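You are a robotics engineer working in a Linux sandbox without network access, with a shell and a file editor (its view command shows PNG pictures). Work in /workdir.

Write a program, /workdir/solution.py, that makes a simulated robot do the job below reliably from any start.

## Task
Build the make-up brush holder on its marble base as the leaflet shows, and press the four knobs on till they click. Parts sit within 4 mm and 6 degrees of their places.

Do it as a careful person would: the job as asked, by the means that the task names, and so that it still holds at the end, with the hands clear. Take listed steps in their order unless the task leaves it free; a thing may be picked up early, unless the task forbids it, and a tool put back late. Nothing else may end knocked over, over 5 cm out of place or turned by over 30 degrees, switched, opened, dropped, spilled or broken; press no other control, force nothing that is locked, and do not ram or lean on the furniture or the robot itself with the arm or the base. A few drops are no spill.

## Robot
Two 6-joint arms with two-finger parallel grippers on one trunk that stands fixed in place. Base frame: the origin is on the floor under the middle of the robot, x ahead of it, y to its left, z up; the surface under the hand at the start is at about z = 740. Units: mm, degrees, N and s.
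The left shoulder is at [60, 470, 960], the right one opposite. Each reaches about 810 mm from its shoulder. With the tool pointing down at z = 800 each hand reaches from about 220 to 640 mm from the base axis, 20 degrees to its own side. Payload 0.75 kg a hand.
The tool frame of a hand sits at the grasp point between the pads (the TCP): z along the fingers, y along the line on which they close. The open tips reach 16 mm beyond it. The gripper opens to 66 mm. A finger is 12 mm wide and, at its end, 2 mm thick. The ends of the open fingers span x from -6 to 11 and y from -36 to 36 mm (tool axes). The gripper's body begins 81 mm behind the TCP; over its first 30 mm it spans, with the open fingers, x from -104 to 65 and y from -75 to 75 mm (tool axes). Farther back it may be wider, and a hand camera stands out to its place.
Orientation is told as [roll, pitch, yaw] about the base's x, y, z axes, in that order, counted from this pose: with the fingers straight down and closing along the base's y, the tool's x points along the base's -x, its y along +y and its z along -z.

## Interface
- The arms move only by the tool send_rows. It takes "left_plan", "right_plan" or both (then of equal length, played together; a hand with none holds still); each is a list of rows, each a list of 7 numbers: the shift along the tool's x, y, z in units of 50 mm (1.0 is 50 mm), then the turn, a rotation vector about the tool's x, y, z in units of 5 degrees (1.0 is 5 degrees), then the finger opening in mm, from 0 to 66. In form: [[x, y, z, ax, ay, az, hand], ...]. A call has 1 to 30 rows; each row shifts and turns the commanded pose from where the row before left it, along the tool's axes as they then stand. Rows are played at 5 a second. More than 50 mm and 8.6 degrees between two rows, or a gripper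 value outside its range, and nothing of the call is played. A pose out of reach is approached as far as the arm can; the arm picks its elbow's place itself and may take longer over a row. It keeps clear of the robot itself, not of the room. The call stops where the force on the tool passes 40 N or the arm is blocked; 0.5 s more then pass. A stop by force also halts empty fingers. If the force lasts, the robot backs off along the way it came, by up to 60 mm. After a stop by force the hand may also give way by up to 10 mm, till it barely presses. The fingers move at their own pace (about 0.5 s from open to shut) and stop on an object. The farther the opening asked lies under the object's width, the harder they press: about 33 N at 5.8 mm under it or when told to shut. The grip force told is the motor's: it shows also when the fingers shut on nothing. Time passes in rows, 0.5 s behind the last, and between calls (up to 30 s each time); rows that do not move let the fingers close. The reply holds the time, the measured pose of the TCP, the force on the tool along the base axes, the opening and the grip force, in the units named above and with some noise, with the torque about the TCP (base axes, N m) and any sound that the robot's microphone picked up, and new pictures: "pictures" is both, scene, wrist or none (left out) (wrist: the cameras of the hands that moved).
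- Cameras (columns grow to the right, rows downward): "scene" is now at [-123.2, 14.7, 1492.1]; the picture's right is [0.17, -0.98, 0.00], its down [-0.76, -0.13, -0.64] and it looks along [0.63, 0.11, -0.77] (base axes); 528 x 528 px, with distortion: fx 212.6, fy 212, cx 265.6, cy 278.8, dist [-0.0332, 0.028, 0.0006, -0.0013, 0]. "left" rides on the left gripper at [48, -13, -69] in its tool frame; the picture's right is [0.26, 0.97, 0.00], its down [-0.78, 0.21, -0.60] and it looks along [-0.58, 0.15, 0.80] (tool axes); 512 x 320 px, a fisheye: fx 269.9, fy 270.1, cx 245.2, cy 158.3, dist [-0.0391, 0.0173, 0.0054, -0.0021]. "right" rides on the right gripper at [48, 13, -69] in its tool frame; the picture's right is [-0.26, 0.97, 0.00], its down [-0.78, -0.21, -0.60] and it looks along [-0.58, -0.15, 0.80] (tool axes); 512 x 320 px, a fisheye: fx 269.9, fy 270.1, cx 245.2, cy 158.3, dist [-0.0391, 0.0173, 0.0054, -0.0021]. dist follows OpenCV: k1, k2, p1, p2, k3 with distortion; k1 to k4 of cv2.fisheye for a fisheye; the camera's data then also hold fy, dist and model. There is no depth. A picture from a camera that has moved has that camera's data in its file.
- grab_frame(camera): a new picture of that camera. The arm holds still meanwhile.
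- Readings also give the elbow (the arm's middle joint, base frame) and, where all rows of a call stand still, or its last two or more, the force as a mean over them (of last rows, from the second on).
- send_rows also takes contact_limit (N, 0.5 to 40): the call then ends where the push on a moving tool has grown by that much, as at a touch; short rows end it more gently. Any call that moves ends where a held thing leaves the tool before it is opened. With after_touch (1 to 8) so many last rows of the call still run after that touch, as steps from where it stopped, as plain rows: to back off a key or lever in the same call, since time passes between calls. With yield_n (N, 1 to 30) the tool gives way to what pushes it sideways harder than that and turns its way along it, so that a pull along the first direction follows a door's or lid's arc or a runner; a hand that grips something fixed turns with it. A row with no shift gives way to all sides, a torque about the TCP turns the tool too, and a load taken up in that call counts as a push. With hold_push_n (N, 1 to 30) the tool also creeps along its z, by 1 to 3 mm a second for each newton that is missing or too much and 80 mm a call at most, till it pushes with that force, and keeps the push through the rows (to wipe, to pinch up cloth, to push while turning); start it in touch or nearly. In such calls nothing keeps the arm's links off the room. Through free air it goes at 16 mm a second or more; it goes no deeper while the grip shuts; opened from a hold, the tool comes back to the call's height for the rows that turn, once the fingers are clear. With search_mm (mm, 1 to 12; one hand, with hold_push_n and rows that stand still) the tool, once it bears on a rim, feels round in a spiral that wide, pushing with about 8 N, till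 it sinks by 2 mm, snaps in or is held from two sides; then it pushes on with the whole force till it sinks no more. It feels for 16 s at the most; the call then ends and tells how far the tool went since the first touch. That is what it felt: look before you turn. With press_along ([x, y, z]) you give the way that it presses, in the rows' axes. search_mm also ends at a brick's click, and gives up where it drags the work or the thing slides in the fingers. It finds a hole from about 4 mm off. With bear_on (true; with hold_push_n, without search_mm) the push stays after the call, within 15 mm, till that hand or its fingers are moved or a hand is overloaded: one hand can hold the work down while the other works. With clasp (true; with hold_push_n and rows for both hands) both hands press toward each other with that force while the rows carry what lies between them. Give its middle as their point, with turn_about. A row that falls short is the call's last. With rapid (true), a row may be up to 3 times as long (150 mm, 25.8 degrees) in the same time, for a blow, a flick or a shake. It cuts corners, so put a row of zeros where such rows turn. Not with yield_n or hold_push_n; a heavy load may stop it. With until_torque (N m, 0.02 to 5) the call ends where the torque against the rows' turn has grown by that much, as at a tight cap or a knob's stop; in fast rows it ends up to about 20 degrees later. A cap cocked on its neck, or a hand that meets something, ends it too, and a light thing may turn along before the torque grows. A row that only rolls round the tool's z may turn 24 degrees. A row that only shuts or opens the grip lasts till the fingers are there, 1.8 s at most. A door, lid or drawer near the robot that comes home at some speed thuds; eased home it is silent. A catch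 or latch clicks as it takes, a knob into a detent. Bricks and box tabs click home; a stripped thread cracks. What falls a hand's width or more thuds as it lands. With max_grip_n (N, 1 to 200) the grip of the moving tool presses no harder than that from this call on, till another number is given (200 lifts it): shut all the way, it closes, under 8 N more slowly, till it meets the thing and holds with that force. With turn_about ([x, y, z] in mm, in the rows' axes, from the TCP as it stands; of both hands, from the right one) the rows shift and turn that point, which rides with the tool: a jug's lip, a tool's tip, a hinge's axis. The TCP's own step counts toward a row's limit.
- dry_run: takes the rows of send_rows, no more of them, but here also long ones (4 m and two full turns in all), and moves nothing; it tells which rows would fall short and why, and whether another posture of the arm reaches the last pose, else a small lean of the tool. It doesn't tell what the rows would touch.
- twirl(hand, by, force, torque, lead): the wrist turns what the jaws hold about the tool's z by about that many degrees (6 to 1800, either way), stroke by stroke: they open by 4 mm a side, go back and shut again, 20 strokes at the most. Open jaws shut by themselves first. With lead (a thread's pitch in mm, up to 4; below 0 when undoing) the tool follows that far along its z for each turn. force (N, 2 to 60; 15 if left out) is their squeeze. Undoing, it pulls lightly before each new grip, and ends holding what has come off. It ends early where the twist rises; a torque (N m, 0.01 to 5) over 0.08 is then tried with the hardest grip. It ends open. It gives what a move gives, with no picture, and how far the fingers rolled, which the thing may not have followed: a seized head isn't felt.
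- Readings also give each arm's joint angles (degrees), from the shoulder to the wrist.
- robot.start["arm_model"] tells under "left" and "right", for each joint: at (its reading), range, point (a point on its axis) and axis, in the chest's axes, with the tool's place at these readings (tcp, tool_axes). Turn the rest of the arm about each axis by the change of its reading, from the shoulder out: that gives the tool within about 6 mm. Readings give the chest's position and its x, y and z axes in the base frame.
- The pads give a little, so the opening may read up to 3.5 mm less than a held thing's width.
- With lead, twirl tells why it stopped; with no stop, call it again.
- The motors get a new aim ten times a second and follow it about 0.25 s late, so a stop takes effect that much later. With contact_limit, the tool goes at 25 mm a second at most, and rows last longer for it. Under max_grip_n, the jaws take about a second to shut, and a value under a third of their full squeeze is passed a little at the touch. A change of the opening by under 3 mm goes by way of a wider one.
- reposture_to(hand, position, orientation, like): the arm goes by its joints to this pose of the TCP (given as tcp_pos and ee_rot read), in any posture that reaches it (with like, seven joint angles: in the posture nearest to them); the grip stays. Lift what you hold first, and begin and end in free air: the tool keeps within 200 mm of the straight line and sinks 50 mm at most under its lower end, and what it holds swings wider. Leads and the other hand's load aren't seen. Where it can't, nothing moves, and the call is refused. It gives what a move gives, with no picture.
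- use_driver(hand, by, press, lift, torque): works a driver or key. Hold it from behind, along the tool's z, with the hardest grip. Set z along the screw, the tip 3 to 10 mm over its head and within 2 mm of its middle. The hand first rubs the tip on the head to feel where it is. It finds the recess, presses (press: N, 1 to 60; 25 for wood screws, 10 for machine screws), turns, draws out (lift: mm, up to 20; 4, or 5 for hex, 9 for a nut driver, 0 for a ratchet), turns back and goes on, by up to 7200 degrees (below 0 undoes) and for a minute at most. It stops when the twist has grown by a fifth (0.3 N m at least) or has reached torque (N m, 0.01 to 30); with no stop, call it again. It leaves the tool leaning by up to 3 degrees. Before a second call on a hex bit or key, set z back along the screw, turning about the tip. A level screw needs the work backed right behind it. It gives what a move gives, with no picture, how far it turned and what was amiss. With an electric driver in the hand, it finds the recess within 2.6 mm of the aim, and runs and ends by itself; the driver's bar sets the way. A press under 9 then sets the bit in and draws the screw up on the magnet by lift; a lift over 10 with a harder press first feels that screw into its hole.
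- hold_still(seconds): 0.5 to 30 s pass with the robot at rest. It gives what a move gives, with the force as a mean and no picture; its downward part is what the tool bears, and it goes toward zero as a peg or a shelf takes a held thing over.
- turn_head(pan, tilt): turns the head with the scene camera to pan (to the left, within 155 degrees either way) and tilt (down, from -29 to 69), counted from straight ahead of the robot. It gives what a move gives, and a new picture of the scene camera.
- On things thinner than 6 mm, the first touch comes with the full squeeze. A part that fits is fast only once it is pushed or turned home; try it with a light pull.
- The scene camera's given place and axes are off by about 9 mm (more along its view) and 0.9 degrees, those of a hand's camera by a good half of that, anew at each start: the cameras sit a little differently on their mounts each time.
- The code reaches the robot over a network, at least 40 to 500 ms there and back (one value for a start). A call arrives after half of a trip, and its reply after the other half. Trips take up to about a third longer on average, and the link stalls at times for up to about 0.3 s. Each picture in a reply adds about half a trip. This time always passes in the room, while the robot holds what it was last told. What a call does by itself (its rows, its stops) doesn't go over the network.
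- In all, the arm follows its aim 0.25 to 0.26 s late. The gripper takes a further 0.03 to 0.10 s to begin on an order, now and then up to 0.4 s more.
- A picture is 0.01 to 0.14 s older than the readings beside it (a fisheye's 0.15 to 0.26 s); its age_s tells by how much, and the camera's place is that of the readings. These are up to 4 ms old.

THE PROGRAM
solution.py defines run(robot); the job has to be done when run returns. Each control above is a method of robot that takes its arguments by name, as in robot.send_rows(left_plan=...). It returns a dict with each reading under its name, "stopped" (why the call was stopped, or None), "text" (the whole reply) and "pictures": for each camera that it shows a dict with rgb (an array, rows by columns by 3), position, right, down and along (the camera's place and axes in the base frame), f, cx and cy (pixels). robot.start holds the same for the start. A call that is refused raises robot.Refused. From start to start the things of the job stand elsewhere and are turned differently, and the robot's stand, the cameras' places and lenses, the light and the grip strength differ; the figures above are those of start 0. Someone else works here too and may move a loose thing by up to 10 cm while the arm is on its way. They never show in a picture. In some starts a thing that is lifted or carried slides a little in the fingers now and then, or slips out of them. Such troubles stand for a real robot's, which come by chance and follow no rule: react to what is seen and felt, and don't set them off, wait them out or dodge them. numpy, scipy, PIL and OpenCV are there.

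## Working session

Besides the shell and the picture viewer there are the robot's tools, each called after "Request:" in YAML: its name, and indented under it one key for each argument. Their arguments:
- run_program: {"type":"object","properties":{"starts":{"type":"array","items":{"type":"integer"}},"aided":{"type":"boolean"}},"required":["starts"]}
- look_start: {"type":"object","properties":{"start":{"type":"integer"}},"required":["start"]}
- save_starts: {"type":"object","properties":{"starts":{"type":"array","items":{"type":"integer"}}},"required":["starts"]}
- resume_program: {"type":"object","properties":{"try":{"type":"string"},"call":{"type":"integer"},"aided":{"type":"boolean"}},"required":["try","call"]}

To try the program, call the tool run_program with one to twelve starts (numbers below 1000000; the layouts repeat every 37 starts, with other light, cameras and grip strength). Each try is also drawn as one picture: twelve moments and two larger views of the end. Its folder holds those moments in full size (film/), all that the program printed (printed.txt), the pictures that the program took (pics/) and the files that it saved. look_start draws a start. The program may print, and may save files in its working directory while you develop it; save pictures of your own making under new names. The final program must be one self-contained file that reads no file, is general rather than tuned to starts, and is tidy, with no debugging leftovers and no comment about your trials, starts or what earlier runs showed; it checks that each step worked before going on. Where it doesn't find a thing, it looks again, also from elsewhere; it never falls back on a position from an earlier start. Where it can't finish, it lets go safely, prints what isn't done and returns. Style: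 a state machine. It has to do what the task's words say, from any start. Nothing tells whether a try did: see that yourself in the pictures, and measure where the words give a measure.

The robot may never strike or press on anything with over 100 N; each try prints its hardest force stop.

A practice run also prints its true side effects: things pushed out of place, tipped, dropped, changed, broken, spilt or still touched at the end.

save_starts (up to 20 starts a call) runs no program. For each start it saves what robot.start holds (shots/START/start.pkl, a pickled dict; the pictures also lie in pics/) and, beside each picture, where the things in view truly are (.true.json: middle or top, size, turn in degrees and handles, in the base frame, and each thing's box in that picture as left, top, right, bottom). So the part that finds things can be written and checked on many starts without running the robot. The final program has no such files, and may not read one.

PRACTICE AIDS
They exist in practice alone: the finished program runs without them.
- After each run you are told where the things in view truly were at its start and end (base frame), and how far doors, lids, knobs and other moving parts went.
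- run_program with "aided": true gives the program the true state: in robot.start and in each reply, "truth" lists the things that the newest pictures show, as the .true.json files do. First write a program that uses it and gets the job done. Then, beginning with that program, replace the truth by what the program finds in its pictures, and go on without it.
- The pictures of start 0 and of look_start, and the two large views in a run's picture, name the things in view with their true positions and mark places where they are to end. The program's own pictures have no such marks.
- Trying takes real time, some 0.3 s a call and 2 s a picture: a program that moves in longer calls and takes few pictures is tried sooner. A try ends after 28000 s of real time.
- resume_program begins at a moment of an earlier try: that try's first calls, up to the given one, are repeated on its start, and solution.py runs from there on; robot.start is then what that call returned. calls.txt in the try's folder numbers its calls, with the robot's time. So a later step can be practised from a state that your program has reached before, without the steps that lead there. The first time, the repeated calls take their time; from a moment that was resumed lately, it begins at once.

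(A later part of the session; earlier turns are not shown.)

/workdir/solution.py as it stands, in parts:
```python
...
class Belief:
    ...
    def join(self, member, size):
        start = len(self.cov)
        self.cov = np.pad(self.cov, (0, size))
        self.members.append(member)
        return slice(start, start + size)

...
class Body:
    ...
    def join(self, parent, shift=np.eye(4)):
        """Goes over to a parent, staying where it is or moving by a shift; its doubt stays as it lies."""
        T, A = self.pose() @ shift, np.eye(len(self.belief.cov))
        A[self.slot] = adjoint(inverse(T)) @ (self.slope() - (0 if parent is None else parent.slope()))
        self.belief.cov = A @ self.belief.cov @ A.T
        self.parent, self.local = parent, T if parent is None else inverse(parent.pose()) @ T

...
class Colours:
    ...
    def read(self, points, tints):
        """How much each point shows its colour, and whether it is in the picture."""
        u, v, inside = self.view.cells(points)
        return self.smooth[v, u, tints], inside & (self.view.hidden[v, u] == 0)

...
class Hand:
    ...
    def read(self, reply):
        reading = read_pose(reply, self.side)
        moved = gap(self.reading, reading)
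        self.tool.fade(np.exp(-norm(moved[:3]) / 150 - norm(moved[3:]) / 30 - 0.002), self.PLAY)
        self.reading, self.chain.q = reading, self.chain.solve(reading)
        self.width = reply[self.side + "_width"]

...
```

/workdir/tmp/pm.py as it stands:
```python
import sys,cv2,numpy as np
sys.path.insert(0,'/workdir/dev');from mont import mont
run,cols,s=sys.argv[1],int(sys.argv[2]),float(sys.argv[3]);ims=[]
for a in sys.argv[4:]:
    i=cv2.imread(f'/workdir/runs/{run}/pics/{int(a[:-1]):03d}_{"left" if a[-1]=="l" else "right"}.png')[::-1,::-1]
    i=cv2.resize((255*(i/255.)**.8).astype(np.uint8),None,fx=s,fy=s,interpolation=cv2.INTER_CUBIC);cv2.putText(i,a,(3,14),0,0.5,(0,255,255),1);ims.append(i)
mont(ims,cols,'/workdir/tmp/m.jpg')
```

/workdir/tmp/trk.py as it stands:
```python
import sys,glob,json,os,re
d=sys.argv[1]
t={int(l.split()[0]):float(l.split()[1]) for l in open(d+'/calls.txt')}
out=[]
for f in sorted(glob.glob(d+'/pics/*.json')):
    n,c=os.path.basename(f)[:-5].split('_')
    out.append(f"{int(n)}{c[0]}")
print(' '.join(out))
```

Request:
run_program:
  starts: [1146,1153,1155,1156,1157,1158,1159,1160,1161,1162,1163,1164]

```text
start 1146: the program ran to its end; ended at 951 s after 620 calls; force stops 0; side effects: none; picture: runs/042_start1146/film.png
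truly, at the start (base frame, mm): marble base middle [514.0, 90.0, 748.0], turned -99.0 degrees; pink pane middle [530.0, 421.0, 795.0], turned -8.0 degrees; pink pane middle [525.0, 382.0, 795.0], turned -8.0 degrees; pink pane middle [519.0, 342.0, 795.0], turned -8.0 degrees; pink pane middle [513.0, 303.0, 795.0], turned -8.0 degrees; white divider middle [507.0, 263.0, 793.0], turned -8.0 degrees; teal divider middle [502.0, 224.0, 793.0], turned -8.0 degrees; grooved post middle [535.0, -81.0, 808.0], turned -90.0 degrees; grooved post middle [535.0, -137.0, 808.0], turned -90.0 degrees; grooved post middle [535.0, -193.0, 808.0], turned -90.0 degrees; grooved post middle [535.0, -249.0, 808.0], turned -90.0 degrees; top frame middle [435.0, -110.0, 764.0], turned -90.0 degrees; pearl knob middle [616.0, -99.0, 749.0], turned 19.0 degrees; pearl knob middle [266.0, -92.0, 749.0], turned 2.0 degrees; pearl knob middle [348.0, 31.0, 749.0], turned -69.0 degrees; pearl knob middle [328.0, -100.0, 749.0], turned 101.0 degrees
truly, at the end (base frame, mm): marble base middle [321.0, 79.0, 748.0], turned -96.0 degrees; pink pane middle [325.0, 123.0, 799.0], turned -6.0 degrees; pink pane middle [277.0, 85.0, 799.0], turned -96.0 degrees; pink pane middle [365.0, 75.0, 799.0], turned -96.0 degrees; pink pane middle [316.0, 36.0, 799.0], turned -6.0 degrees; white divider middle [321.0, 79.0, 793.0], turned -96.0 degrees; teal divider middle [321.0, 79.0, 793.0], turned 174.0 degrees; grooved post middle [369.0, 119.0, 801.0], turned -6.0 degrees; grooved post middle [281.0, 128.0, 801.0], turned -6.0 degrees; grooved post middle [360.0, 31.0, 801.0], turned -6.0 degrees; grooved post middle [273.0, 40.0, 801.0], turned -6.0 degrees; top frame middle [320.0, 79.0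, 844.0], turned -96.0 degrees; pearl knob middle [369.0, 119.0, 856.0], turned 35.0 degrees; pearl knob middle [273.0, 40.0, 856.0], turned 77.0 degrees; pearl knob middle [360.0, 31.0, 856.0], turned -49.0 degrees; pearl knob middle [281.0, 128.0, 856.0], turned 56.0 degrees
The holder is built.

start 1153: the program ran to its end; ended at 1025 s after 595 calls; force stops 0; side effects: none; picture: runs/042_start1153/film.png
truly, at the start (base frame, mm): marble base middle [395.0, 82.0, 748.0], turned -111.0 degrees; pink pane middle [336.0, 413.0, 795.0], turned -1.0 degrees; pink pane middle [335.0, 373.0, 795.0], turned -1.0 degrees; pink pane middle [334.0, 333.0, 795.0], turned -1.0 degrees; pink pane middle [333.0, 293.0, 795.0], turned -1.0 degrees; white divider middle [333.0, 253.0, 793.0], turned -1.0 degrees; teal divider middle [332.0, 213.0, 793.0], turned -1.0 degrees; grooved post middle [435.0, -81.0, 808.0], turned -90.0 degrees; grooved post middle [435.0, -137.0, 808.0], turned -90.0 degrees; grooved post middle [435.0, -193.0, 808.0], turned -90.0 degrees; grooved post middle [435.0, -249.0, 808.0], turned -90.0 degrees; top frame middle [335.0, -110.0, 764.0], turned -90.0 degrees; pearl knob middle [530.0, -165.0, 749.0], turned -141.0 degrees; pearl knob middle [409.0, -28.0, 749.0], turned 76.0 degrees; pearl knob middle [263.0, 30.0, 749.0], turned -19.0 degrees; pearl knob middle [280.0, -234.0, 758.0], turned -79.0 degrees
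truly, at the end (base frame, mm): marble base middle [374.0, 87.0, 748.0], turned -117.0 degrees; pink pane middle [335.0, 107.0, 799.0], turned -117.0 degrees; pink pane middle [395.0, 126.0, 799.0], turned -28.0 degrees; pink pane middle [355.0, 47.0, 799.0], turned -28.0 degrees; pink pane middle [414.0, 67.0, 799.0], turned -116.0 degrees; white divider middle [374.0, 86.0, 793.0], turned -27.0 degrees; teal divider middle [374.0, 86.0, 793.0], turned 63.0 degrees; grooved post middle [433.0, 106.0, 801.0], turned -27.0 degrees; grooved post middle [355.0, 146.0, 801.0], turned -27.0 degrees; grooved post middle [393.0, 27.0, 801.0], turned 63.0 degrees; grooved post middle [315.0, 68.0, 801.0], turned -117.0 degrees; top frame middle [374.0, 86.0, 844.0], turned -117.0 degrees; pearl knob middle [315.0, 68.0, 856.0], turned 172.0 degrees; pearl knob middle [393.0, 27.0, 856.0], turned -113.0 degrees; pearl knob middle [433.0, 106.0, 856.0], turned -66.0 degrees; pearl knob middle [355.0, 146.0, 856.0], turned -126.0 degrees
The holder is built.

start 1155: the program ran to its end; ended at 1030 s after 620 calls; force stops 0; side effects: none; picture: runs/042_start1155/film.png
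truly, at the start (base frame, mm): marble base middle [401.0, 81.0, 748.0], turned 76.0 degrees; pink pane middle [461.0, 405.0, 795.0], turned 4.0 degrees; pink pane middle [464.0, 365.0, 795.0], turned 4.0 degrees; pink pane middle [467.0, 326.0, 795.0], turned 4.0 degrees; pink pane middle [470.0, 286.0, 795.0], turned 4.0 degrees; white divider middle [473.0, 246.0, 793.0], turned 4.0 degrees; teal divider middle [476.0, 206.0, 793.0], turned 4.0 degrees; grooved post middle [534.0, -72.0, 808.0], turned -91.0 degrees; grooved post middle [533.0, -128.0, 808.0], turned -91.0 degrees; grooved post middle [532.0, -184.0, 808.0], turned -91.0 degrees; grooved post middle [531.0, -240.0, 808.0], turned -91.0 degrees; top frame middle [434.0, -99.0, 764.0], turned -91.0 degrees; pearl knob middle [513.0, -298.0, 749.0], turned 84.0 degrees; pearl knob middle [294.0, 63.0, 749.0], turned 154.0 degrees; pearl knob middle [355.0, -297.0, 749.0], turned -130.0 degrees; pearl knob middle [555.0, 81.0, 749.0], turned -121.0 degrees
truly, at the end (base frame, mm): marble base middle [324.0, 79.0, 748.0], turned 74.0 degrees; pink pane middle [282.0, 92.0, 799.0], turned -106.0 degrees; pink pane middle [336.0, 121.0, 799.0], turned -17.0 degrees; pink pane middle [312.0, 36.0, 799.0], turned -17.0 degrees; pink pane middle [366.0, 67.0, 799.0], turned -106.0 degrees; white divider middle [324.0, 78.0, 793.0], turned -16.0 degrees; teal divider middle [324.0, 78.0, 793.0], turned 74.0 degrees; grooved post middle [378.0, 109.0, 801.0], turned -16.0 degrees; grooved post middle [294.0, 133.0, 801.0], turned -16.0 degrees; grooved post middle [354.0, 24.0, 801.0], turned -15.0 degrees; grooved post middle [270.0, 49.0, 801.0], turned -106.0 degrees; top frame middle [324.0,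 79.0, 844.0], turned -16.0 degrees; pearl knob middle [270.0, 49.0, 856.0], turned 86.0 degrees; pearl knob middle [294.0, 133.0, 856.0], turned -3.0 degrees; pearl knob middle [378.0, 109.0, 856.0], turned 170.0 degrees; pearl knob middle [354.0, 24.0, 856.0], turned 143.0 degrees
The holder is built.

start 1156: the program ran to its end; ended at 970 s after 576 calls; force stops 0; side effects: none; picture: runs/042_start1156/film.png
truly, at the start (base frame, mm): marble base middle [372.0, 122.0, 748.0], turned -29.0 degrees; pink pane middle [551.0, 457.0, 795.0], turned -7.0 degrees; pink pane middle [545.0, 417.0, 795.0], turned -7.0 degrees; pink pane middle [540.0, 377.0, 795.0], turned -7.0 degrees; pink pane middle [535.0, 338.0, 795.0], turned -7.0 degrees; white divider middle [530.0, 298.0, 793.0], turned -7.0 degrees; teal divider middle [525.0, 259.0, 793.0], turned -7.0 degrees; grooved post middle [585.0, -31.0, 808.0], turned -90.0 degrees; grooved post middle [585.0, -87.0, 808.0], turned -90.0 degrees; grooved post middle [585.0, -143.0, 808.0], turned -90.0 degrees; grooved post middle [585.0, -199.0, 808.0], turned -90.0 degrees; top frame middle [485.0, -60.0, 764.0], turned -90.0 degrees; pearl knob middle [543.0, 33.0, 749.0], turned 15.0 degrees; pearl knob middle [659.0, 123.0, 749.0], turned 69.0 degrees; pearl knob middle [607.0, 2.0, 758.0], turned 94.0 degrees; pearl knob middle [615.0, -331.0, 749.0], turned -100.0 degrees
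truly, at the end (base frame, mm): marble base middle [370.0, 65.0, 748.0], turned -18.0 degrees; pink pane middle [328.0, 78.0, 799.0], turned -107.0 degrees; pink pane middle [383.0, 107.0, 799.0], turned -18.0 degrees; pink pane middle [357.0, 22.0, 799.0], turned -17.0 degrees; pink pane middle [412.0, 51.0, 799.0], turned -108.0 degrees; white divider middle [370.0, 65.0, 793.0], turned -17.0 degrees; teal divider middle [370.0, 64.0, 793.0], turned 73.0 degrees; grooved post middle [425.0, 93.0, 801.0], turned -17.0 degrees; grooved post middle [341.0, 120.0, 801.0], turned -18.0 degrees; grooved post middle [399.0, 10.0, 801.0], turned -17.0 degrees; grooved post middle [315.0, 36.0, 801.0], turned -18.0 degrees; top frame middle [370.0, 66.0, 844.0], turned -107.0 degrees; pearl knob middle [315.0, 36.0, 856.0], turned -2.0 degrees; pearl knob middle [425.0, 93.0, 856.0], turned 70.0 degrees; pearl knob middle [399.0, 10.0, 856.0], turned 177.0 degrees; pearl knob middle [341.0, 120.0, 856.0], turned -118.0 degrees
The holder is built.

start 1157: the program ran to its end; ended at 964 s after 602 calls; force stops 0; side effects: none; picture: runs/042_start1157/film.png
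truly, at the start (base frame, mm): marble base middle [380.0, 77.0, 748.0], turned 158.0 degrees; pink pane middle [396.0, 409.0, 795.0], turned 12.0 degrees; pink pane middle [404.0, 370.0, 795.0], turned 12.0 degrees; pink pane middle [413.0, 331.0, 795.0], turned 12.0 degrees; pink pane middle [421.0, 292.0, 795.0], turned 12.0 degrees; white divider middle [429.0, 253.0, 793.0], turned 12.0 degrees; teal divider middle [437.0, 214.0, 793.0], turned 12.0 degrees; grooved post middle [538.0, -79.0, 808.0], turned -90.0 degrees; grooved post middle [538.0, -135.0, 808.0], turned -90.0 degrees; grooved post middle [539.0, -191.0, 808.0], turned -90.0 degrees; grooved post middle [539.0, -247.0, 808.0], turned -90.0 degrees; top frame middle [438.0, -108.0, 764.0], turned -90.0 degrees; pearl knob middle [353.0, -273.0, 749.0], turned 170.0 degrees; pearl knob middle [523.0, -277.0, 758.0], turned -178.0 degrees; pearl knob middle [283.0, -135.0, 749.0], turned -16.0 degrees; pane board middle [417.0, 310.0, 752.0], turned -78.0 degrees
truly, at the end (base frame, mm): marble base middle [354.0, 61.0, 748.0], turned 158.0 degrees; pink pane middle [314.0, 78.0, 799.0], turned -112.0 degrees; pink pane middle [371.0, 102.0, 799.0], turned -22.0 degrees; pink pane middle [339.0, 20.0, 799.0], turned -22.0 degrees; pink pane middle [396.0, 45.0, 799.0], turned -112.0 degrees; white divider middle [355.0, 61.0, 793.0], turned -22.0 degrees; teal divider middle [354.0, 60.0, 793.0], turned -112.0 degrees; grooved post middle [412.0, 86.0, 801.0], turned -22.0 degrees; grooved post middle [330.0, 118.0, 801.0], turned -22.0 degrees; grooved post middle [379.0, 4.0, 801.0], turned -22.0 degrees; grooved post middle [297.0, 37.0, 801.0], turned 68.0 degrees; top frame middle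 [354.0, 61.0, 844.0], turned -22.0 degrees; pearl knob middle [330.0, 118.0, 856.0], turned -111.0 degrees; pearl knob middle [412.0, 86.0, 856.0], turned 171.0 degrees; pearl knob middle [379.0, 4.0, 856.0], turned 179.0 degrees; pearl knob middle [297.0, 37.0, 856.0], turned 42.0 degrees
The holder is built.

start 1158: the program ran to its end; ended at 967 s after 564 calls; force stops 0; side effects: none; picture: runs/042_start1158/film.png
truly, at the start (base frame, mm): marble base middle [511.0, 82.0, 748.0], turned 22.0 degrees; pink pane middle [444.0, 412.0, 795.0], turned 3.0 degrees; pink pane middle [446.0, 372.0, 795.0], turned 3.0 degrees; pink pane middle [448.0, 332.0, 795.0], turned 3.0 degrees; pink pane middle [451.0, 292.0, 795.0], turned 3.0 degrees; white divider middle [453.0, 252.0, 793.0], turned 3.0 degrees; teal divider middle [455.0, 212.0, 793.0], turned 3.0 degrees; grooved post middle [535.0, -81.0, 808.0], turned -90.0 degrees; grooved post middle [535.0, -137.0, 808.0], turned -90.0 degrees; grooved post middle [535.0, -193.0, 808.0], turned -90.0 degrees; grooved post middle [535.0, -249.0, 808.0], turned -90.0 degrees; top frame middle [435.0, -110.0, 764.0], turned -90.0 degrees; pearl knob middle [716.0, -210.0, 749.0], turned 45.0 degrees; pearl knob middle [480.0, -340.0, 749.0], turned 171.0 degrees; pearl knob middle [314.0, -58.0, 749.0], turned 106.0 degrees; post board middle [463.0, -165.0, 751.0], turned -90.0 degrees
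truly, at the end (base frame, mm): marble base middle [367.0, 45.0, 748.0], turned -2.0 degrees; pink pane middle [369.0, 88.0, 799.0], turned -2.0 degrees; pink pane middle [324.0, 47.0, 799.0], turned -92.0 degrees; pink pane middle [412.0, 43.0, 799.0], turned -92.0 degrees; pink pane middle [367.0, 1.0, 799.0], turned -2.0 degrees; white divider middle [368.0, 44.0, 793.0], turned -92.0 degrees; teal divider middle [368.0, 44.0, 793.0], turned 178.0 degrees; grooved post middle [413.0, 87.0, 801.0], turned -2.0 degrees; grooved post middle [325.0, 90.0, 801.0], turned -3.0 degrees; grooved post middle [410.0, -1.0, 801.0], turned -2.0 degrees; grooved post middle [322.0, 2.0, 801.0], turned -92.0 degrees; top frame middle [367.0, 44.0, 844.0], turned -2.0 degrees; pearl knob middle [325.0, 90.0, 856.0], turned -161.0 degrees; pearl knob middle [413.0, 87.0, 856.0], turned 132.0 degrees; pearl knob middle [322.0, 2.0, 856.0], turned -2.0 degrees; pearl knob middle [410.0, -1.0, 856.0], turned 133.0 degrees
The holder is built.

start 1159: the program ran to its end; ended at 916 s after 586 calls; force stops 0; side effects: none; picture: runs/042_start1159/film.png
truly, at the start (base frame, mm): marble base middle [486.0, 68.0, 748.0], turned -98.0 degrees; pink pane middle [537.0, 419.0, 795.0], turned 0.0 degrees; pink pane middle [538.0, 379.0, 795.0], turned 0.0 degrees; pink pane middle [538.0, 339.0, 795.0], turned 0.0 degrees; pink pane middle [538.0, 299.0, 795.0], turned 0.0 degrees; white divider middle [539.0, 259.0, 793.0], turned 0.0 degrees; teal divider middle [539.0, 219.0, 793.0], turned 0.0 degrees; grooved post middle [585.0, -81.0, 808.0], turned -90.0 degrees; grooved post middle [585.0, -137.0, 808.0], turned -90.0 degrees; grooved post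 middle [585.0, -193.0, 808.0], turned -90.0 degrees; grooved post middle [585.0, -249.0, 808.0], turned -90.0 degrees; top frame middle [485.0, -110.0, 764.0], turned -90.0 degrees; pearl knob middle [329.0, 22.0, 749.0], turned -167.0 degrees; pearl knob middle [652.0, -205.0, 749.0], turned -107.0 degrees; pearl knob middle [652.0, 74.0, 749.0], turned -82.0 degrees; pearl knob middle [383.0, -171.0, 749.0], turned 31.0 degrees
truly, at the end (base frame, mm): marble base middle [378.0, 43.0, 748.0], turned -97.0 degrees; pink pane middle [384.0, 86.0, 799.0], turned -7.0 degrees; pink pane middle [335.0, 49.0, 799.0], turned -97.0 degrees; pink pane middle [422.0, 38.0, 799.0], turned -97.0 degrees; pink pane middle [374.0, -1.0, 799.0], turned -7.0 degrees; white divider middle [378.0, 42.0, 793.0], turned -97.0 degrees; teal divider middle [379.0, 43.0, 793.0], turned 173.0 degrees; grooved post middle [427.0, 81.0, 801.0], turned -7.0 degrees; grooved post middle [340.0, 92.0, 801.0], turned -7.0 degrees; grooved post middle [417.0, -6.0, 801.0], turned -7.0 degrees; grooved post middle [330.0, 5.0, 801.0], turned 83.0 degrees; top frame middle [378.0, 43.0, 844.0], turned -97.0 degrees; pearl knob middle [340.0, 92.0, 856.0], turned 16.0 degrees; pearl knob middle [427.0, 81.0, 856.0], turned -64.0 degrees; pearl knob middle [417.0, -6.0, 856.0], turned -19.0 degrees; pearl knob middle [330.0, 5.0, 856.0], turned 94.0 degrees
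The holder is built.

start 1160: the program ran to its end; ended at 1229 s after 773 calls; force stops 0; side effects: none; picture: runs/042_start1160/film.png
truly, at the start (base frame, mm): marble base middle [399.0, 74.0, 748.0], turned -116.0 degrees; pink pane middle [395.0, 413.0, 795.0], turned 12.0 degrees; pink pane middle [403.0, 374.0, 795.0], turned 12.0 degrees; pink pane middle [412.0, 335.0, 795.0], turned 12.0 degrees; pink pane middle [420.0, 296.0, 795.0], turned 12.0 degrees; white divider middle [429.0, 257.0, 793.0], turned 12.0 degrees; teal divider middle [438.0, 218.0, 793.0], turned 12.0 degrees; grooved post middle [535.0, -81.0, 808.0], turned -90.0 degrees; grooved post middle [535.0, -137.0, 808.0], turned -90.0 degrees; grooved post middle [535.0, -193.0, 808.0], turned -90.0 degrees; grooved post middle [535.0, -249.0, 808.0], turned -90.0 degrees; top frame middle [435.0, -110.0, 764.0], turned -90.0 degrees; pearl knob middle [683.0, -293.0, 749.0], turned 169.0 degrees; pearl knob middle [546.0, -42.0, 758.0], turned 145.0 degrees; pearl knob middle [296.0, -209.0, 749.0], turned -103.0 degrees; pearl knob middle [340.0, -246.0, 749.0], turned 106.0 degrees
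truly, at the end (base frame, mm): marble base middle [368.0, 69.0, 748.0], turned -115.0 degrees; pink pane middle [329.0, 88.0, 799.0], turned -115.0 degrees; pink pane middle [387.0, 109.0, 799.0], turned -25.0 degrees; pink pane middle [350.0, 29.0, 799.0], turned -26.0 degrees; pink pane middle [408.0, 51.0, 799.0], turned -115.0 degrees; white divider middle [368.0, 68.0, 793.0], turned -25.0 degrees; teal divider middle [368.0, 68.0, 793.0], turned 65.0 degrees; grooved post middle [426.0, 90.0, 801.0], turned -25.0 degrees; grooved post middle [347.0, 128.0, 801.0], turned -25.0 degrees; grooved post middle [389.0, 10.0, 801.0], turned -25.0 degrees; grooved post middle [310.0, 48.0, 801.0], turned -115.0 degrees; top frame middle [368.0, 69.0, 844.0], turned -116.0 degrees; pearl knob middle [426.0, 90.0, 856.0], turned -146.0 degrees; pearl knob middle [310.0, 48.0, 856.0], turned 122.0 degrees; pearl knob middle [389.0, 10.0, 856.0], turned -128.0 degrees; pearl knob middle [347.0, 128.0, 856.0], turned 42.0 degrees
The holder is built.

start 1161: the program ran to its end; ended at 931 s after 614 calls; force stops 0; side effects: none; picture: runs/042_start1161/film.png
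truly, at the start (base frame, mm): marble base middle [535.0, 90.0, 748.0], turned -78.0 degrees; pink pane middle [484.0, 415.0, 795.0], turned 10.0 degrees; pink pane middle [491.0, 376.0, 795.0], turned 10.0 degrees; pink pane middle [498.0, 336.0, 795.0], turned 10.0 degrees; pink pane middle [506.0, 297.0, 795.0], turned 10.0 degrees; white divider middle [513.0, 258.0, 793.0], turned 10.0 degrees; teal divider middle [520.0, 219.0, 793.0], turned 10.0 degrees; grooved post middle [535.0, -81.0, 808.0], turned -90.0 degrees; grooved post middle [535.0, -137.0, 808.0], turned -90.0 degrees; grooved post middle [535.0, -193.0, 808.0], turned -90.0 degrees; grooved post middle [535.0, -249.0, 808.0], turned -90.0 degrees; top frame middle [435.0, -110.0, 764.0], turned -90.0 degrees; pearl knob middle [280.0, 105.0, 749.0], turned 157.0 degrees; pearl knob middle [510.0, -287.0, 758.0], turned -152.0 degrees; pearl knob middle [325.0, -265.0, 749.0], turned -8.0 degrees; post board middle [463.0, -165.0, 751.0], turned -90.0 degrees
truly, at the end (base frame, mm): marble base middle [384.0, 60.0, 748.0], turned -114.0 degrees; pink pane middle [344.0, 79.0, 799.0], turned -114.0 degrees; pink pane middle [402.0, 100.0, 799.0], turned -25.0 degrees; pink pane middle [366.0, 19.0, 799.0], turned -25.0 degrees; pink pane middle [424.0, 42.0, 799.0], turned -114.0 degrees; white divider middle [384.0, 59.0, 793.0], turned 156.0 degrees; teal divider middle [384.0, 60.0, 793.0], turned 66.0 degrees; grooved post middle [442.0, 82.0, 801.0], turned -24.0 degrees; grooved post middle [361.0, 118.0, 801.0], turned -24.0 degrees; grooved post middle [405.0, 1.0, 801.0], turned -24.0 degrees; grooved post middle [325.0, 38.0, 801.0], turned -114.0 degrees; top frame middle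 [384.0, 60.0, 844.0], turned -115.0 degrees; pearl knob middle [405.0, 1.0, 856.0], turned 2.0 degrees; pearl knob middle [361.0, 118.0, 856.0], turned -166.0 degrees; pearl knob middle [325.0, 38.0, 856.0], turned -102.0 degrees; pearl knob middle [442.0, 82.0, 856.0], turned 139.0 degrees
The holder is built.

start 1162: the program ran to its end; ended at 793 s after 546 calls; force stops 0; side effects: none; picture: runs/042_start1162/film.png
truly, at the start (base frame, mm): marble base middle [459.0, 75.0, 748.0], turned -79.0 degrees; pink pane middle [426.0, 401.0, 795.0], turned 20.0 degrees; pink pane middle [439.0, 364.0, 795.0], turned 20.0 degrees; pink pane middle [453.0, 326.0, 795.0], turned 20.0 degrees; pink pane middle [467.0, 288.0, 795.0], turned 20.0 degrees; white divider middle [480.0, 251.0, 793.0], turned 20.0 degrees; teal divider middle [494.0, 213.0, 793.0], turned 20.0 degrees; grooved post middle [516.0, -78.0, 808.0], turned -89.0 degrees; grooved post middle [516.0, -133.0, 808.0], turned -89.0 degrees; grooved post middle [517.0, -189.0, 808.0], turned -89.0 degrees; grooved post middle [517.0, -245.0, 808.0], turned -89.0 degrees; top frame middle [416.0, -107.0, 764.0], turned -89.0 degrees; pearl knob middle [505.0, -357.0, 749.0], turned -1.0 degrees; pearl knob middle [291.0, -311.0, 749.0], turned 0.0 degrees; pearl knob middle [601.0, 77.0, 749.0], turned 161.0 degrees; pearl knob middle [631.0, -138.0, 749.0], turned 8.0 degrees
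truly, at the end (base frame, mm): marble base middle [341.0, 45.0, 748.0], turned -76.0 degrees; pink pane middle [331.0, 88.0, 799.0], turned 14.0 degrees; pink pane middle [298.0, 35.0, 799.0], turned -76.0 degrees; pink pane middle [384.0, 55.0, 799.0], turned -76.0 degrees; pink pane middle [352.0, 2.0, 799.0], turned 13.0 degrees; white divider middle [341.0, 44.0, 793.0], turned -76.0 degrees; teal divider middle [341.0, 45.0, 793.0], turned -166.0 degrees; grooved post middle [374.0, 98.0, 801.0], turned 14.0 degrees; grooved post middle [288.0, 78.0, 801.0], turned 14.0 degrees; grooved post middle [394.0, 12.0, 801.0], turned -77.0 degrees; grooved post middle [309.0, -8.0, 801.0], turned 14.0 degrees; top frame middle [341.0, 44.0, 844.0], turned 14.0 degrees; pearl knob middle [309.0, -8.0, 856.0], turned 53.0 degrees; pearl knob middle [288.0, 78.0, 856.0], turned -66.0 degrees; pearl knob middle [394.0, 12.0, 856.0], turned 94.0 degrees; pearl knob middle [374.0, 98.0, 856.0], turned 21.0 degrees
The holder is built.

start 1163: the program ran to its end; ended at 1108 s after 563 calls; force stops 0; side effects: none; picture: runs/042_start1163/film.png
truly, at the start (base frame, mm): marble base middle [414.0, 182.0, 748.0], turned 54.0 degrees; pink pane middle [484.0, 516.0, 795.0], turned -10.0 degrees; pink pane middle [477.0, 477.0, 795.0], turned -10.0 degrees; pink pane middle [470.0, 437.0, 795.0], turned -10.0 degrees; pink pane middle [464.0, 398.0, 795.0], turned -10.0 degrees; white divider middle [457.0, 359.0, 793.0], turned -10.0 degrees; teal divider middle [450.0, 319.0, 793.0], turned -10.0 degrees; grooved post middle [507.0, 17.0, 808.0], turned -90.0 degrees; grooved post middle [507.0, -39.0, 808.0], turned -90.0 degrees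; grooved post middle [508.0, -95.0, 808.0], turned -90.0 degrees; grooved post middle [508.0, -151.0, 808.0], turned -90.0 degrees; top frame middle [407.0, -13.0, 764.0], turned -90.0 degrees; pearl knob middle [551.0, 237.0, 749.0], turned 135.0 degrees; pearl knob middle [564.0, -4.0, 749.0], turned 148.0 degrees; pearl knob middle [294.0, 86.0, 749.0], turned 30.0 degrees; pearl knob middle [452.0, -231.0, 749.0], turned 152.0 degrees
truly, at the end (base frame, mm): marble base middle [319.0, 148.0, 748.0], turned 69.0 degrees; pink pane middle [278.0, 164.0, 799.0], turned -112.0 degrees; pink pane middle [335.0, 189.0, 799.0], turned -21.0 degrees; pink pane middle [303.0, 107.0, 799.0], turned -21.0 degrees; pink pane middle [360.0, 132.0, 799.0], turned -111.0 degrees; white divider middle [319.0, 148.0, 793.0], turned -21.0 degrees; teal divider middle [319.0, 148.0, 793.0], turned 69.0 degrees; grooved post middle [376.0, 173.0, 801.0], turned -21.0 degrees; grooved post middle [294.0, 205.0, 801.0], turned -21.0 degrees; grooved post middle [344.0, 91.0, 801.0], turned -21.0 degrees; grooved post middle [262.0, 123.0, 801.0], turned -111.0 degrees; top frame middle [318.0, 149.0, 844.0], turned -21.0 degrees; pearl knob middle [294.0, 205.0, 856.0], turned -25.0 degrees; pearl knob middle [344.0, 91.0, 856.0], turned -168.0 degrees; pearl knob middle [262.0, 123.0, 856.0], turned -132.0 degrees; pearl knob middle [376.0, 173.0, 856.0], turned 152.0 degrees
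The holder is built.

start 1164: the program ran to its end; ended at 950 s after 562 calls; force stops 0; side effects: none; picture: runs/042_start1164/film.png
truly, at the start (base frame, mm): marble base middle [519.0, 119.0, 748.0], turned -71.0 degrees; pink pane middle [414.0, 461.0, 795.0], turned 11.0 degrees; pink pane middle [422.0, 422.0, 795.0], turned 11.0 degrees; pink pane middle [429.0, 383.0, 795.0], turned 11.0 degrees; pink pane middle [437.0, 344.0, 795.0], turned 11.0 degrees; white divider middle [445.0, 305.0, 793.0], turned 11.0 degrees; teal divider middle [453.0, 265.0, 793.0], turned 11.0 degrees; grooved post middle [429.0, -42.0, 808.0], turned -85.0 degrees; grooved post middle [433.0, -98.0, 808.0], turned -85.0 degrees; grooved post middle [438.0, -153.0, 808.0], turned -85.0 degrees; grooved post middle [443.0, -209.0, 808.0], turned -85.0 degrees; top frame middle [331.0, -79.0, 764.0], turned -85.0 degrees; pearl knob middle [361.0, 32.0, 749.0], turned -121.0 degrees; pearl knob middle [629.0, -211.0, 749.0], turned -155.0 degrees; pearl knob middle [573.0, -67.0, 749.0], turned 41.0 degrees; pearl knob middle [441.0, -337.0, 749.0], turned 139.0 degrees
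truly, at the end (base frame, mm): marble base middle [278.0, 72.0, 748.0], turned -76.0 degrees; pink pane middle [268.0, 115.0, 799.0], turned 15.0 degrees; pink pane middle [236.0, 61.0, 799.0], turned -75.0 degrees; pink pane middle [321.0, 84.0, 799.0], turned -75.0 degrees; pink pane middle [290.0, 30.0, 799.0], turned 15.0 degrees; white divider middle [279.0, 72.0, 793.0], turned -76.0 degrees; teal divider middle [279.0, 72.0, 793.0], turned -166.0 degrees; grooved post middle [310.0, 126.0, 801.0], turned 14.0 degrees; grooved post middle [225.0, 104.0, 801.0], turned 15.0 degrees; grooved post middle [332.0, 41.0, 801.0], turned 105.0 degrees; grooved post middle [247.0, 19.0, 801.0], turned 14.0 degrees; top frame middle [278.0, 72.0, 844.0], turned 14.0 degrees; pearl knob middle [247.0, 19.0, 856.0], turned 136.0 degrees; pearl knob middle [225.0, 104.0, 856.0], turned -99.0 degrees; pearl knob middle [310.0, 126.0, 856.0], turned 76.0 degrees; pearl knob middle [332.0, 41.0, 856.0], turned 94.0 degrees
The holder is built.
```

```bash
cd /workdir; cp solution.py /tmp/solution_final_042.py; grep -n "open(\|pickle\|truth\|imwrite" solution.py; for r in runs/042_*; do echo "$r: $(python tmp/trk.py $r | python -c "
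import sys,itertools,collections
p=[(int(a[:-1]),a[-1]) for a in sys.stdin.read().split()];c=collections.Counter(n for n,_ in p);first=min(n for n in c if c[n]==2 and n>0)
o=[]
for k,g in itertools.groupby([x for x in p if x[0]>first],key=lambda x:c[x[0]]):
    g=list(g)
    if k==1 and len(g)>2:o.append(' '.join('%d%s'%x for x in g))
print(' | '.join(o))")"; done; python tmp/trk.py runs/042_start1160
```

```text
runs/042_start1146: 196r 199r 203r 205r | 513r 519r 522r 524r | 590l 593l 598r 601r 604r 606r | 632l 635l 640r 643r 646r 650r 652r
runs/042_start1153: 567l 573l 576l 578l | 608l 611l 616r 619r 623r 625r
runs/042_start1155: 558r 564r 567r 569r | 634r 637r 640r 645r 648r 650r
runs/042_start1156: 203l 205l 216l 220r 222r | 507r 510l 512l | 539l 544l 548l 550l
runs/042_start1157: 588r 591r 594r 596r
runs/042_start1158: 480r 485r 488r 490r | 574r 580r 583r 587r 590r 592r
runs/042_start1159: 
runs/042_start1160: 572r 577r 580r 581r 584r 586r | 687l 690l 695r 698r 701r 704r 707r 710r 713r 717l 720l 723l 726l 729l 732l 737r 740r 743r 745r 751r 754r 756r 763r 768l 771l 776r 779r 782r 785r 788r 791r 794r 799l 803r 805r
runs/042_start1161: 536r 539r 541r
runs/042_start1162: 506l 509l 512l 515l
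runs/042_start1163: 516l 522l 525l 527l
runs/042_start1164: 
0l 0r 0s 7l 9l 12l 13l 17l 24r 27r 29r 30r 34r 38r 42r 46l 48l 63l 66l 69l 80l 80r 84l 84r 93l 93r 100l 100r 104l 106l 116l 116r 119l 119r 123l 123r 134l 134r 136l 136r 150l 150r 156l 156r 162r 164r 173l 173r 181l 181r 186l 186r 190r 192r 202l 202r 213l 213r 219l 219r 222r 224r 233l 233r 245l 245r 251l 251r 254r 256r 267l 267r 278l 278r 283l 283r 286l 288l 298l 298r 301l 301r 309l 309r 318l 318r 324l 324r 329l 329r 332l 334l 343l 343r 346l 346r 353l 353r 362l 362r 367l 367r 372l 372r 376l 378l 387l 387r 390l 390r 400l 400r 409l 409r 410l 410r 417l 417r 418l 418r 430l 430r 433l 433r 441l 441r 450l 450r 466l 466r 469l 469r 479l 479r 484l 484r 490l 490r 493l 495l 505l 505r 508l 508r 517l 517r 526l 526r 531l 531r 536l 536r 539r 541r 551l 551r 557l 557r 563l 563r 568l 568r 572r 577r 580r 581r 584r 586r 596l 596r 599l 599r 604l 604r 609l 609r 612r 614r 627l 627r 632l 632r 637l 637r 642l 642r 645r 647r 658l 658r 661l 661r 669l 669r 676l 676r 682l 682r 687l 690l 695r 698r 701r 704r 707r 710r 713r 717l 720l 723l 726l 729l 732l 737r 740r 743r 745r 751r 754r 756r 763r 768l 771l 776r 779r 782r 785r 788r 791r 794r 799l 803r 805r 815l 815r 819l 819r 826l 826r 831l 831r
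```

View /workdir/runs/042_start1160/film.png

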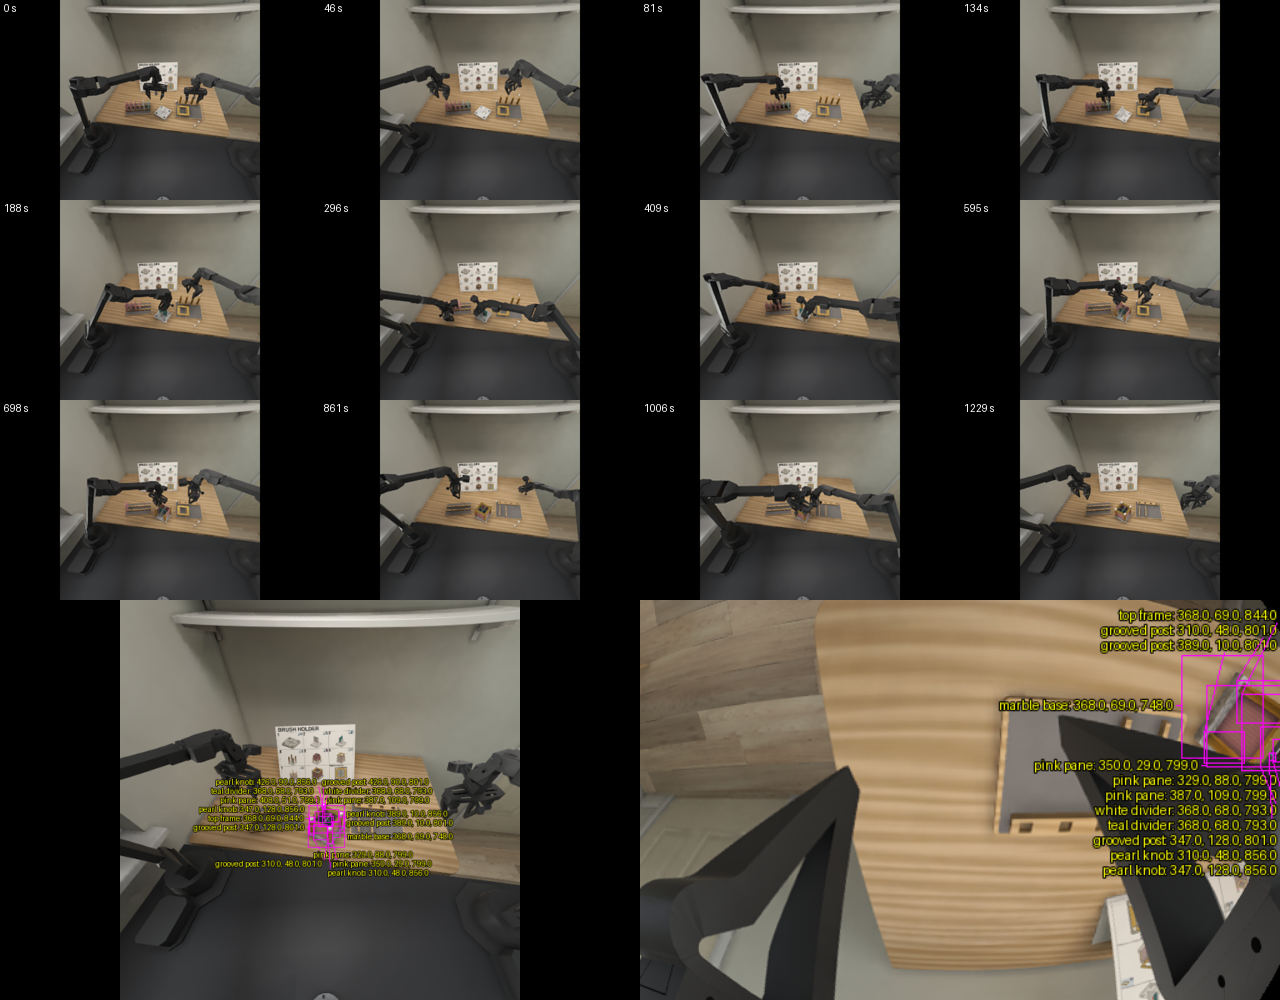

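```bash
cd /workdir; python tmp/pm.py 042_start1160 5 0.6 572r 577r 584r 645r 647r 658r 669r 676r 682r 743r 745r 751r 754r 756r 763r 803r 805r 815r 826r 831r; cp tmp/m.jpg tmp/m1.jpg; python tmp/pm.py 042_start1156 5 0.6 203l 205l 216l 220r 222r; cp tmp/m.jpg /tmp/a.jpg; python tmp/pm.py 042_start1146 5 0.6 196r 199r 203r 205r 513r; cp tmp/m.jpg /tmp/b.jpg; python tmp/pm.py 042_start1158 5 0.6 574r 580r 583r 587r 590r; python -c "
import cv2,numpy as np
cv2.imwrite('tmp/m1.jpg',np.vstack([cv2.imread(f) for f in ('tmp/m1.jpg','/tmp/a.jpg','/tmp/b.jpg','tmp/m.jpg')]))"
```

```text
(no output)
```

View /workdir/tmp/m1.jpg

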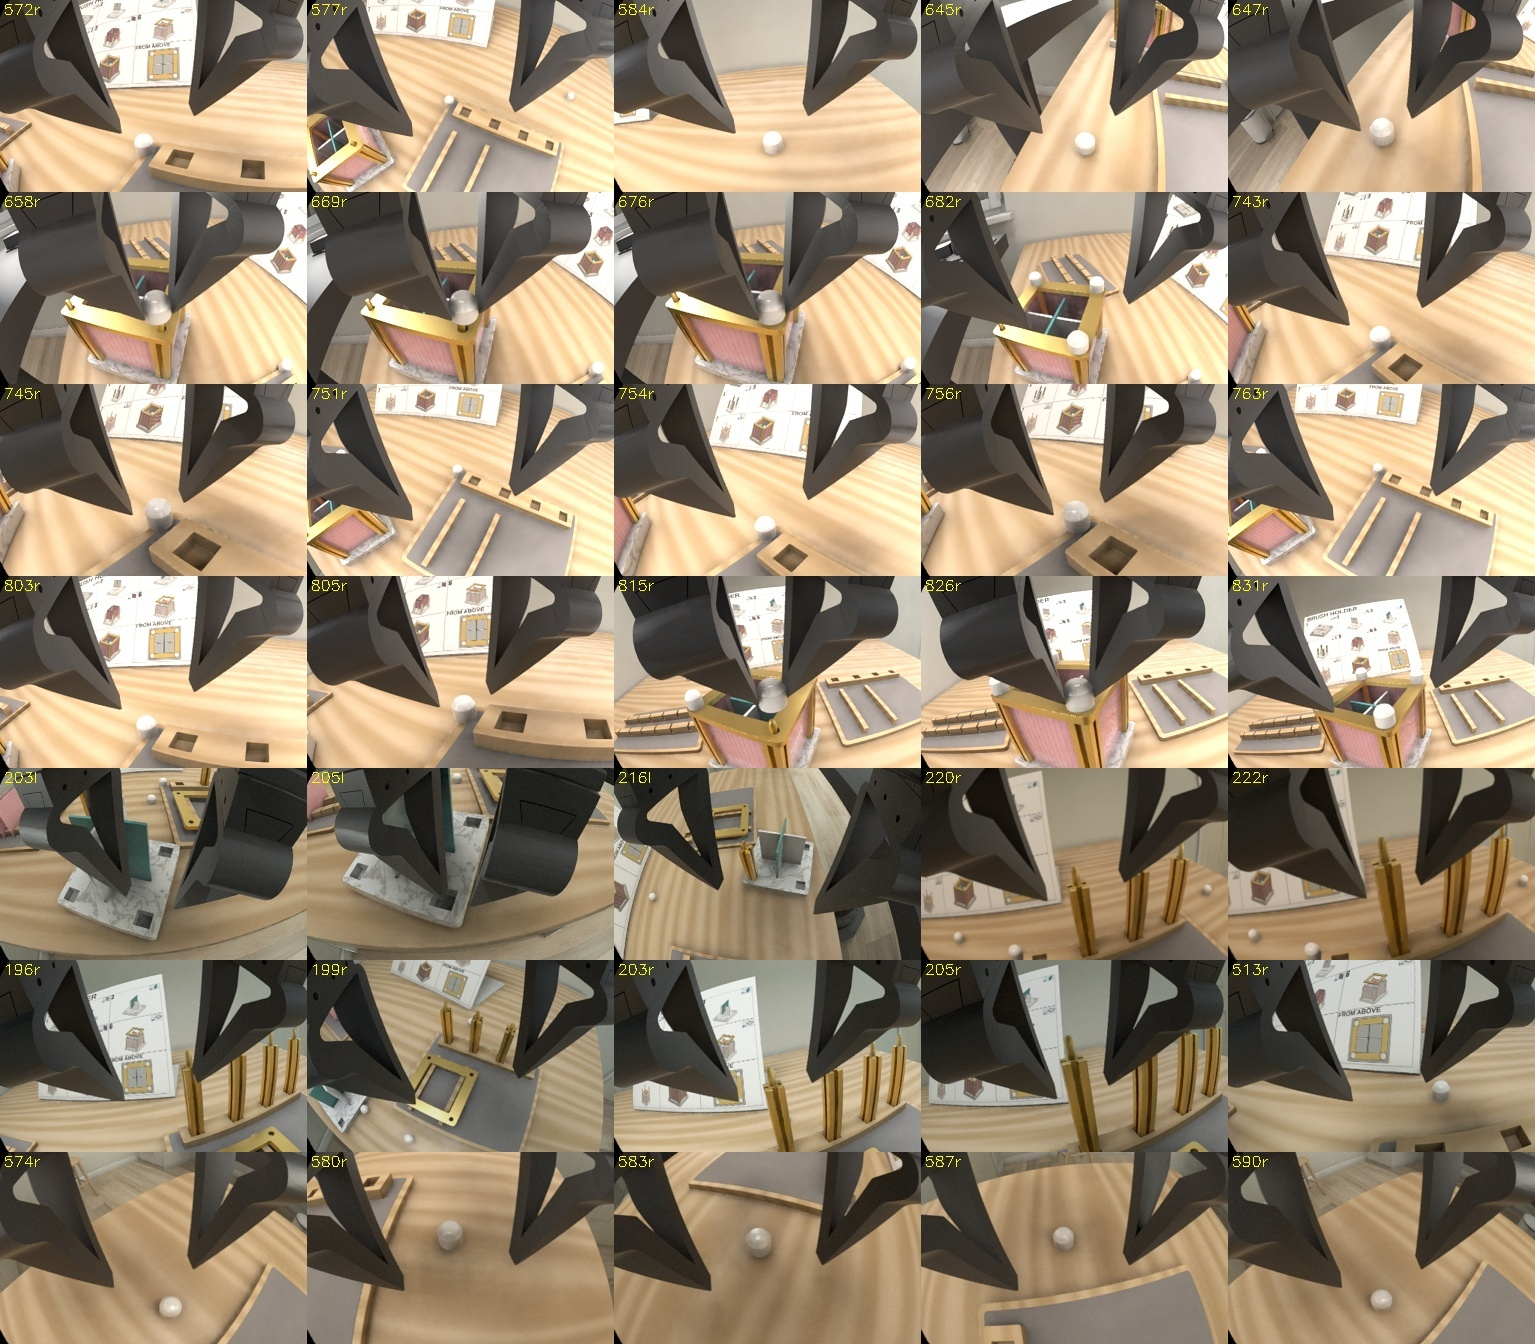

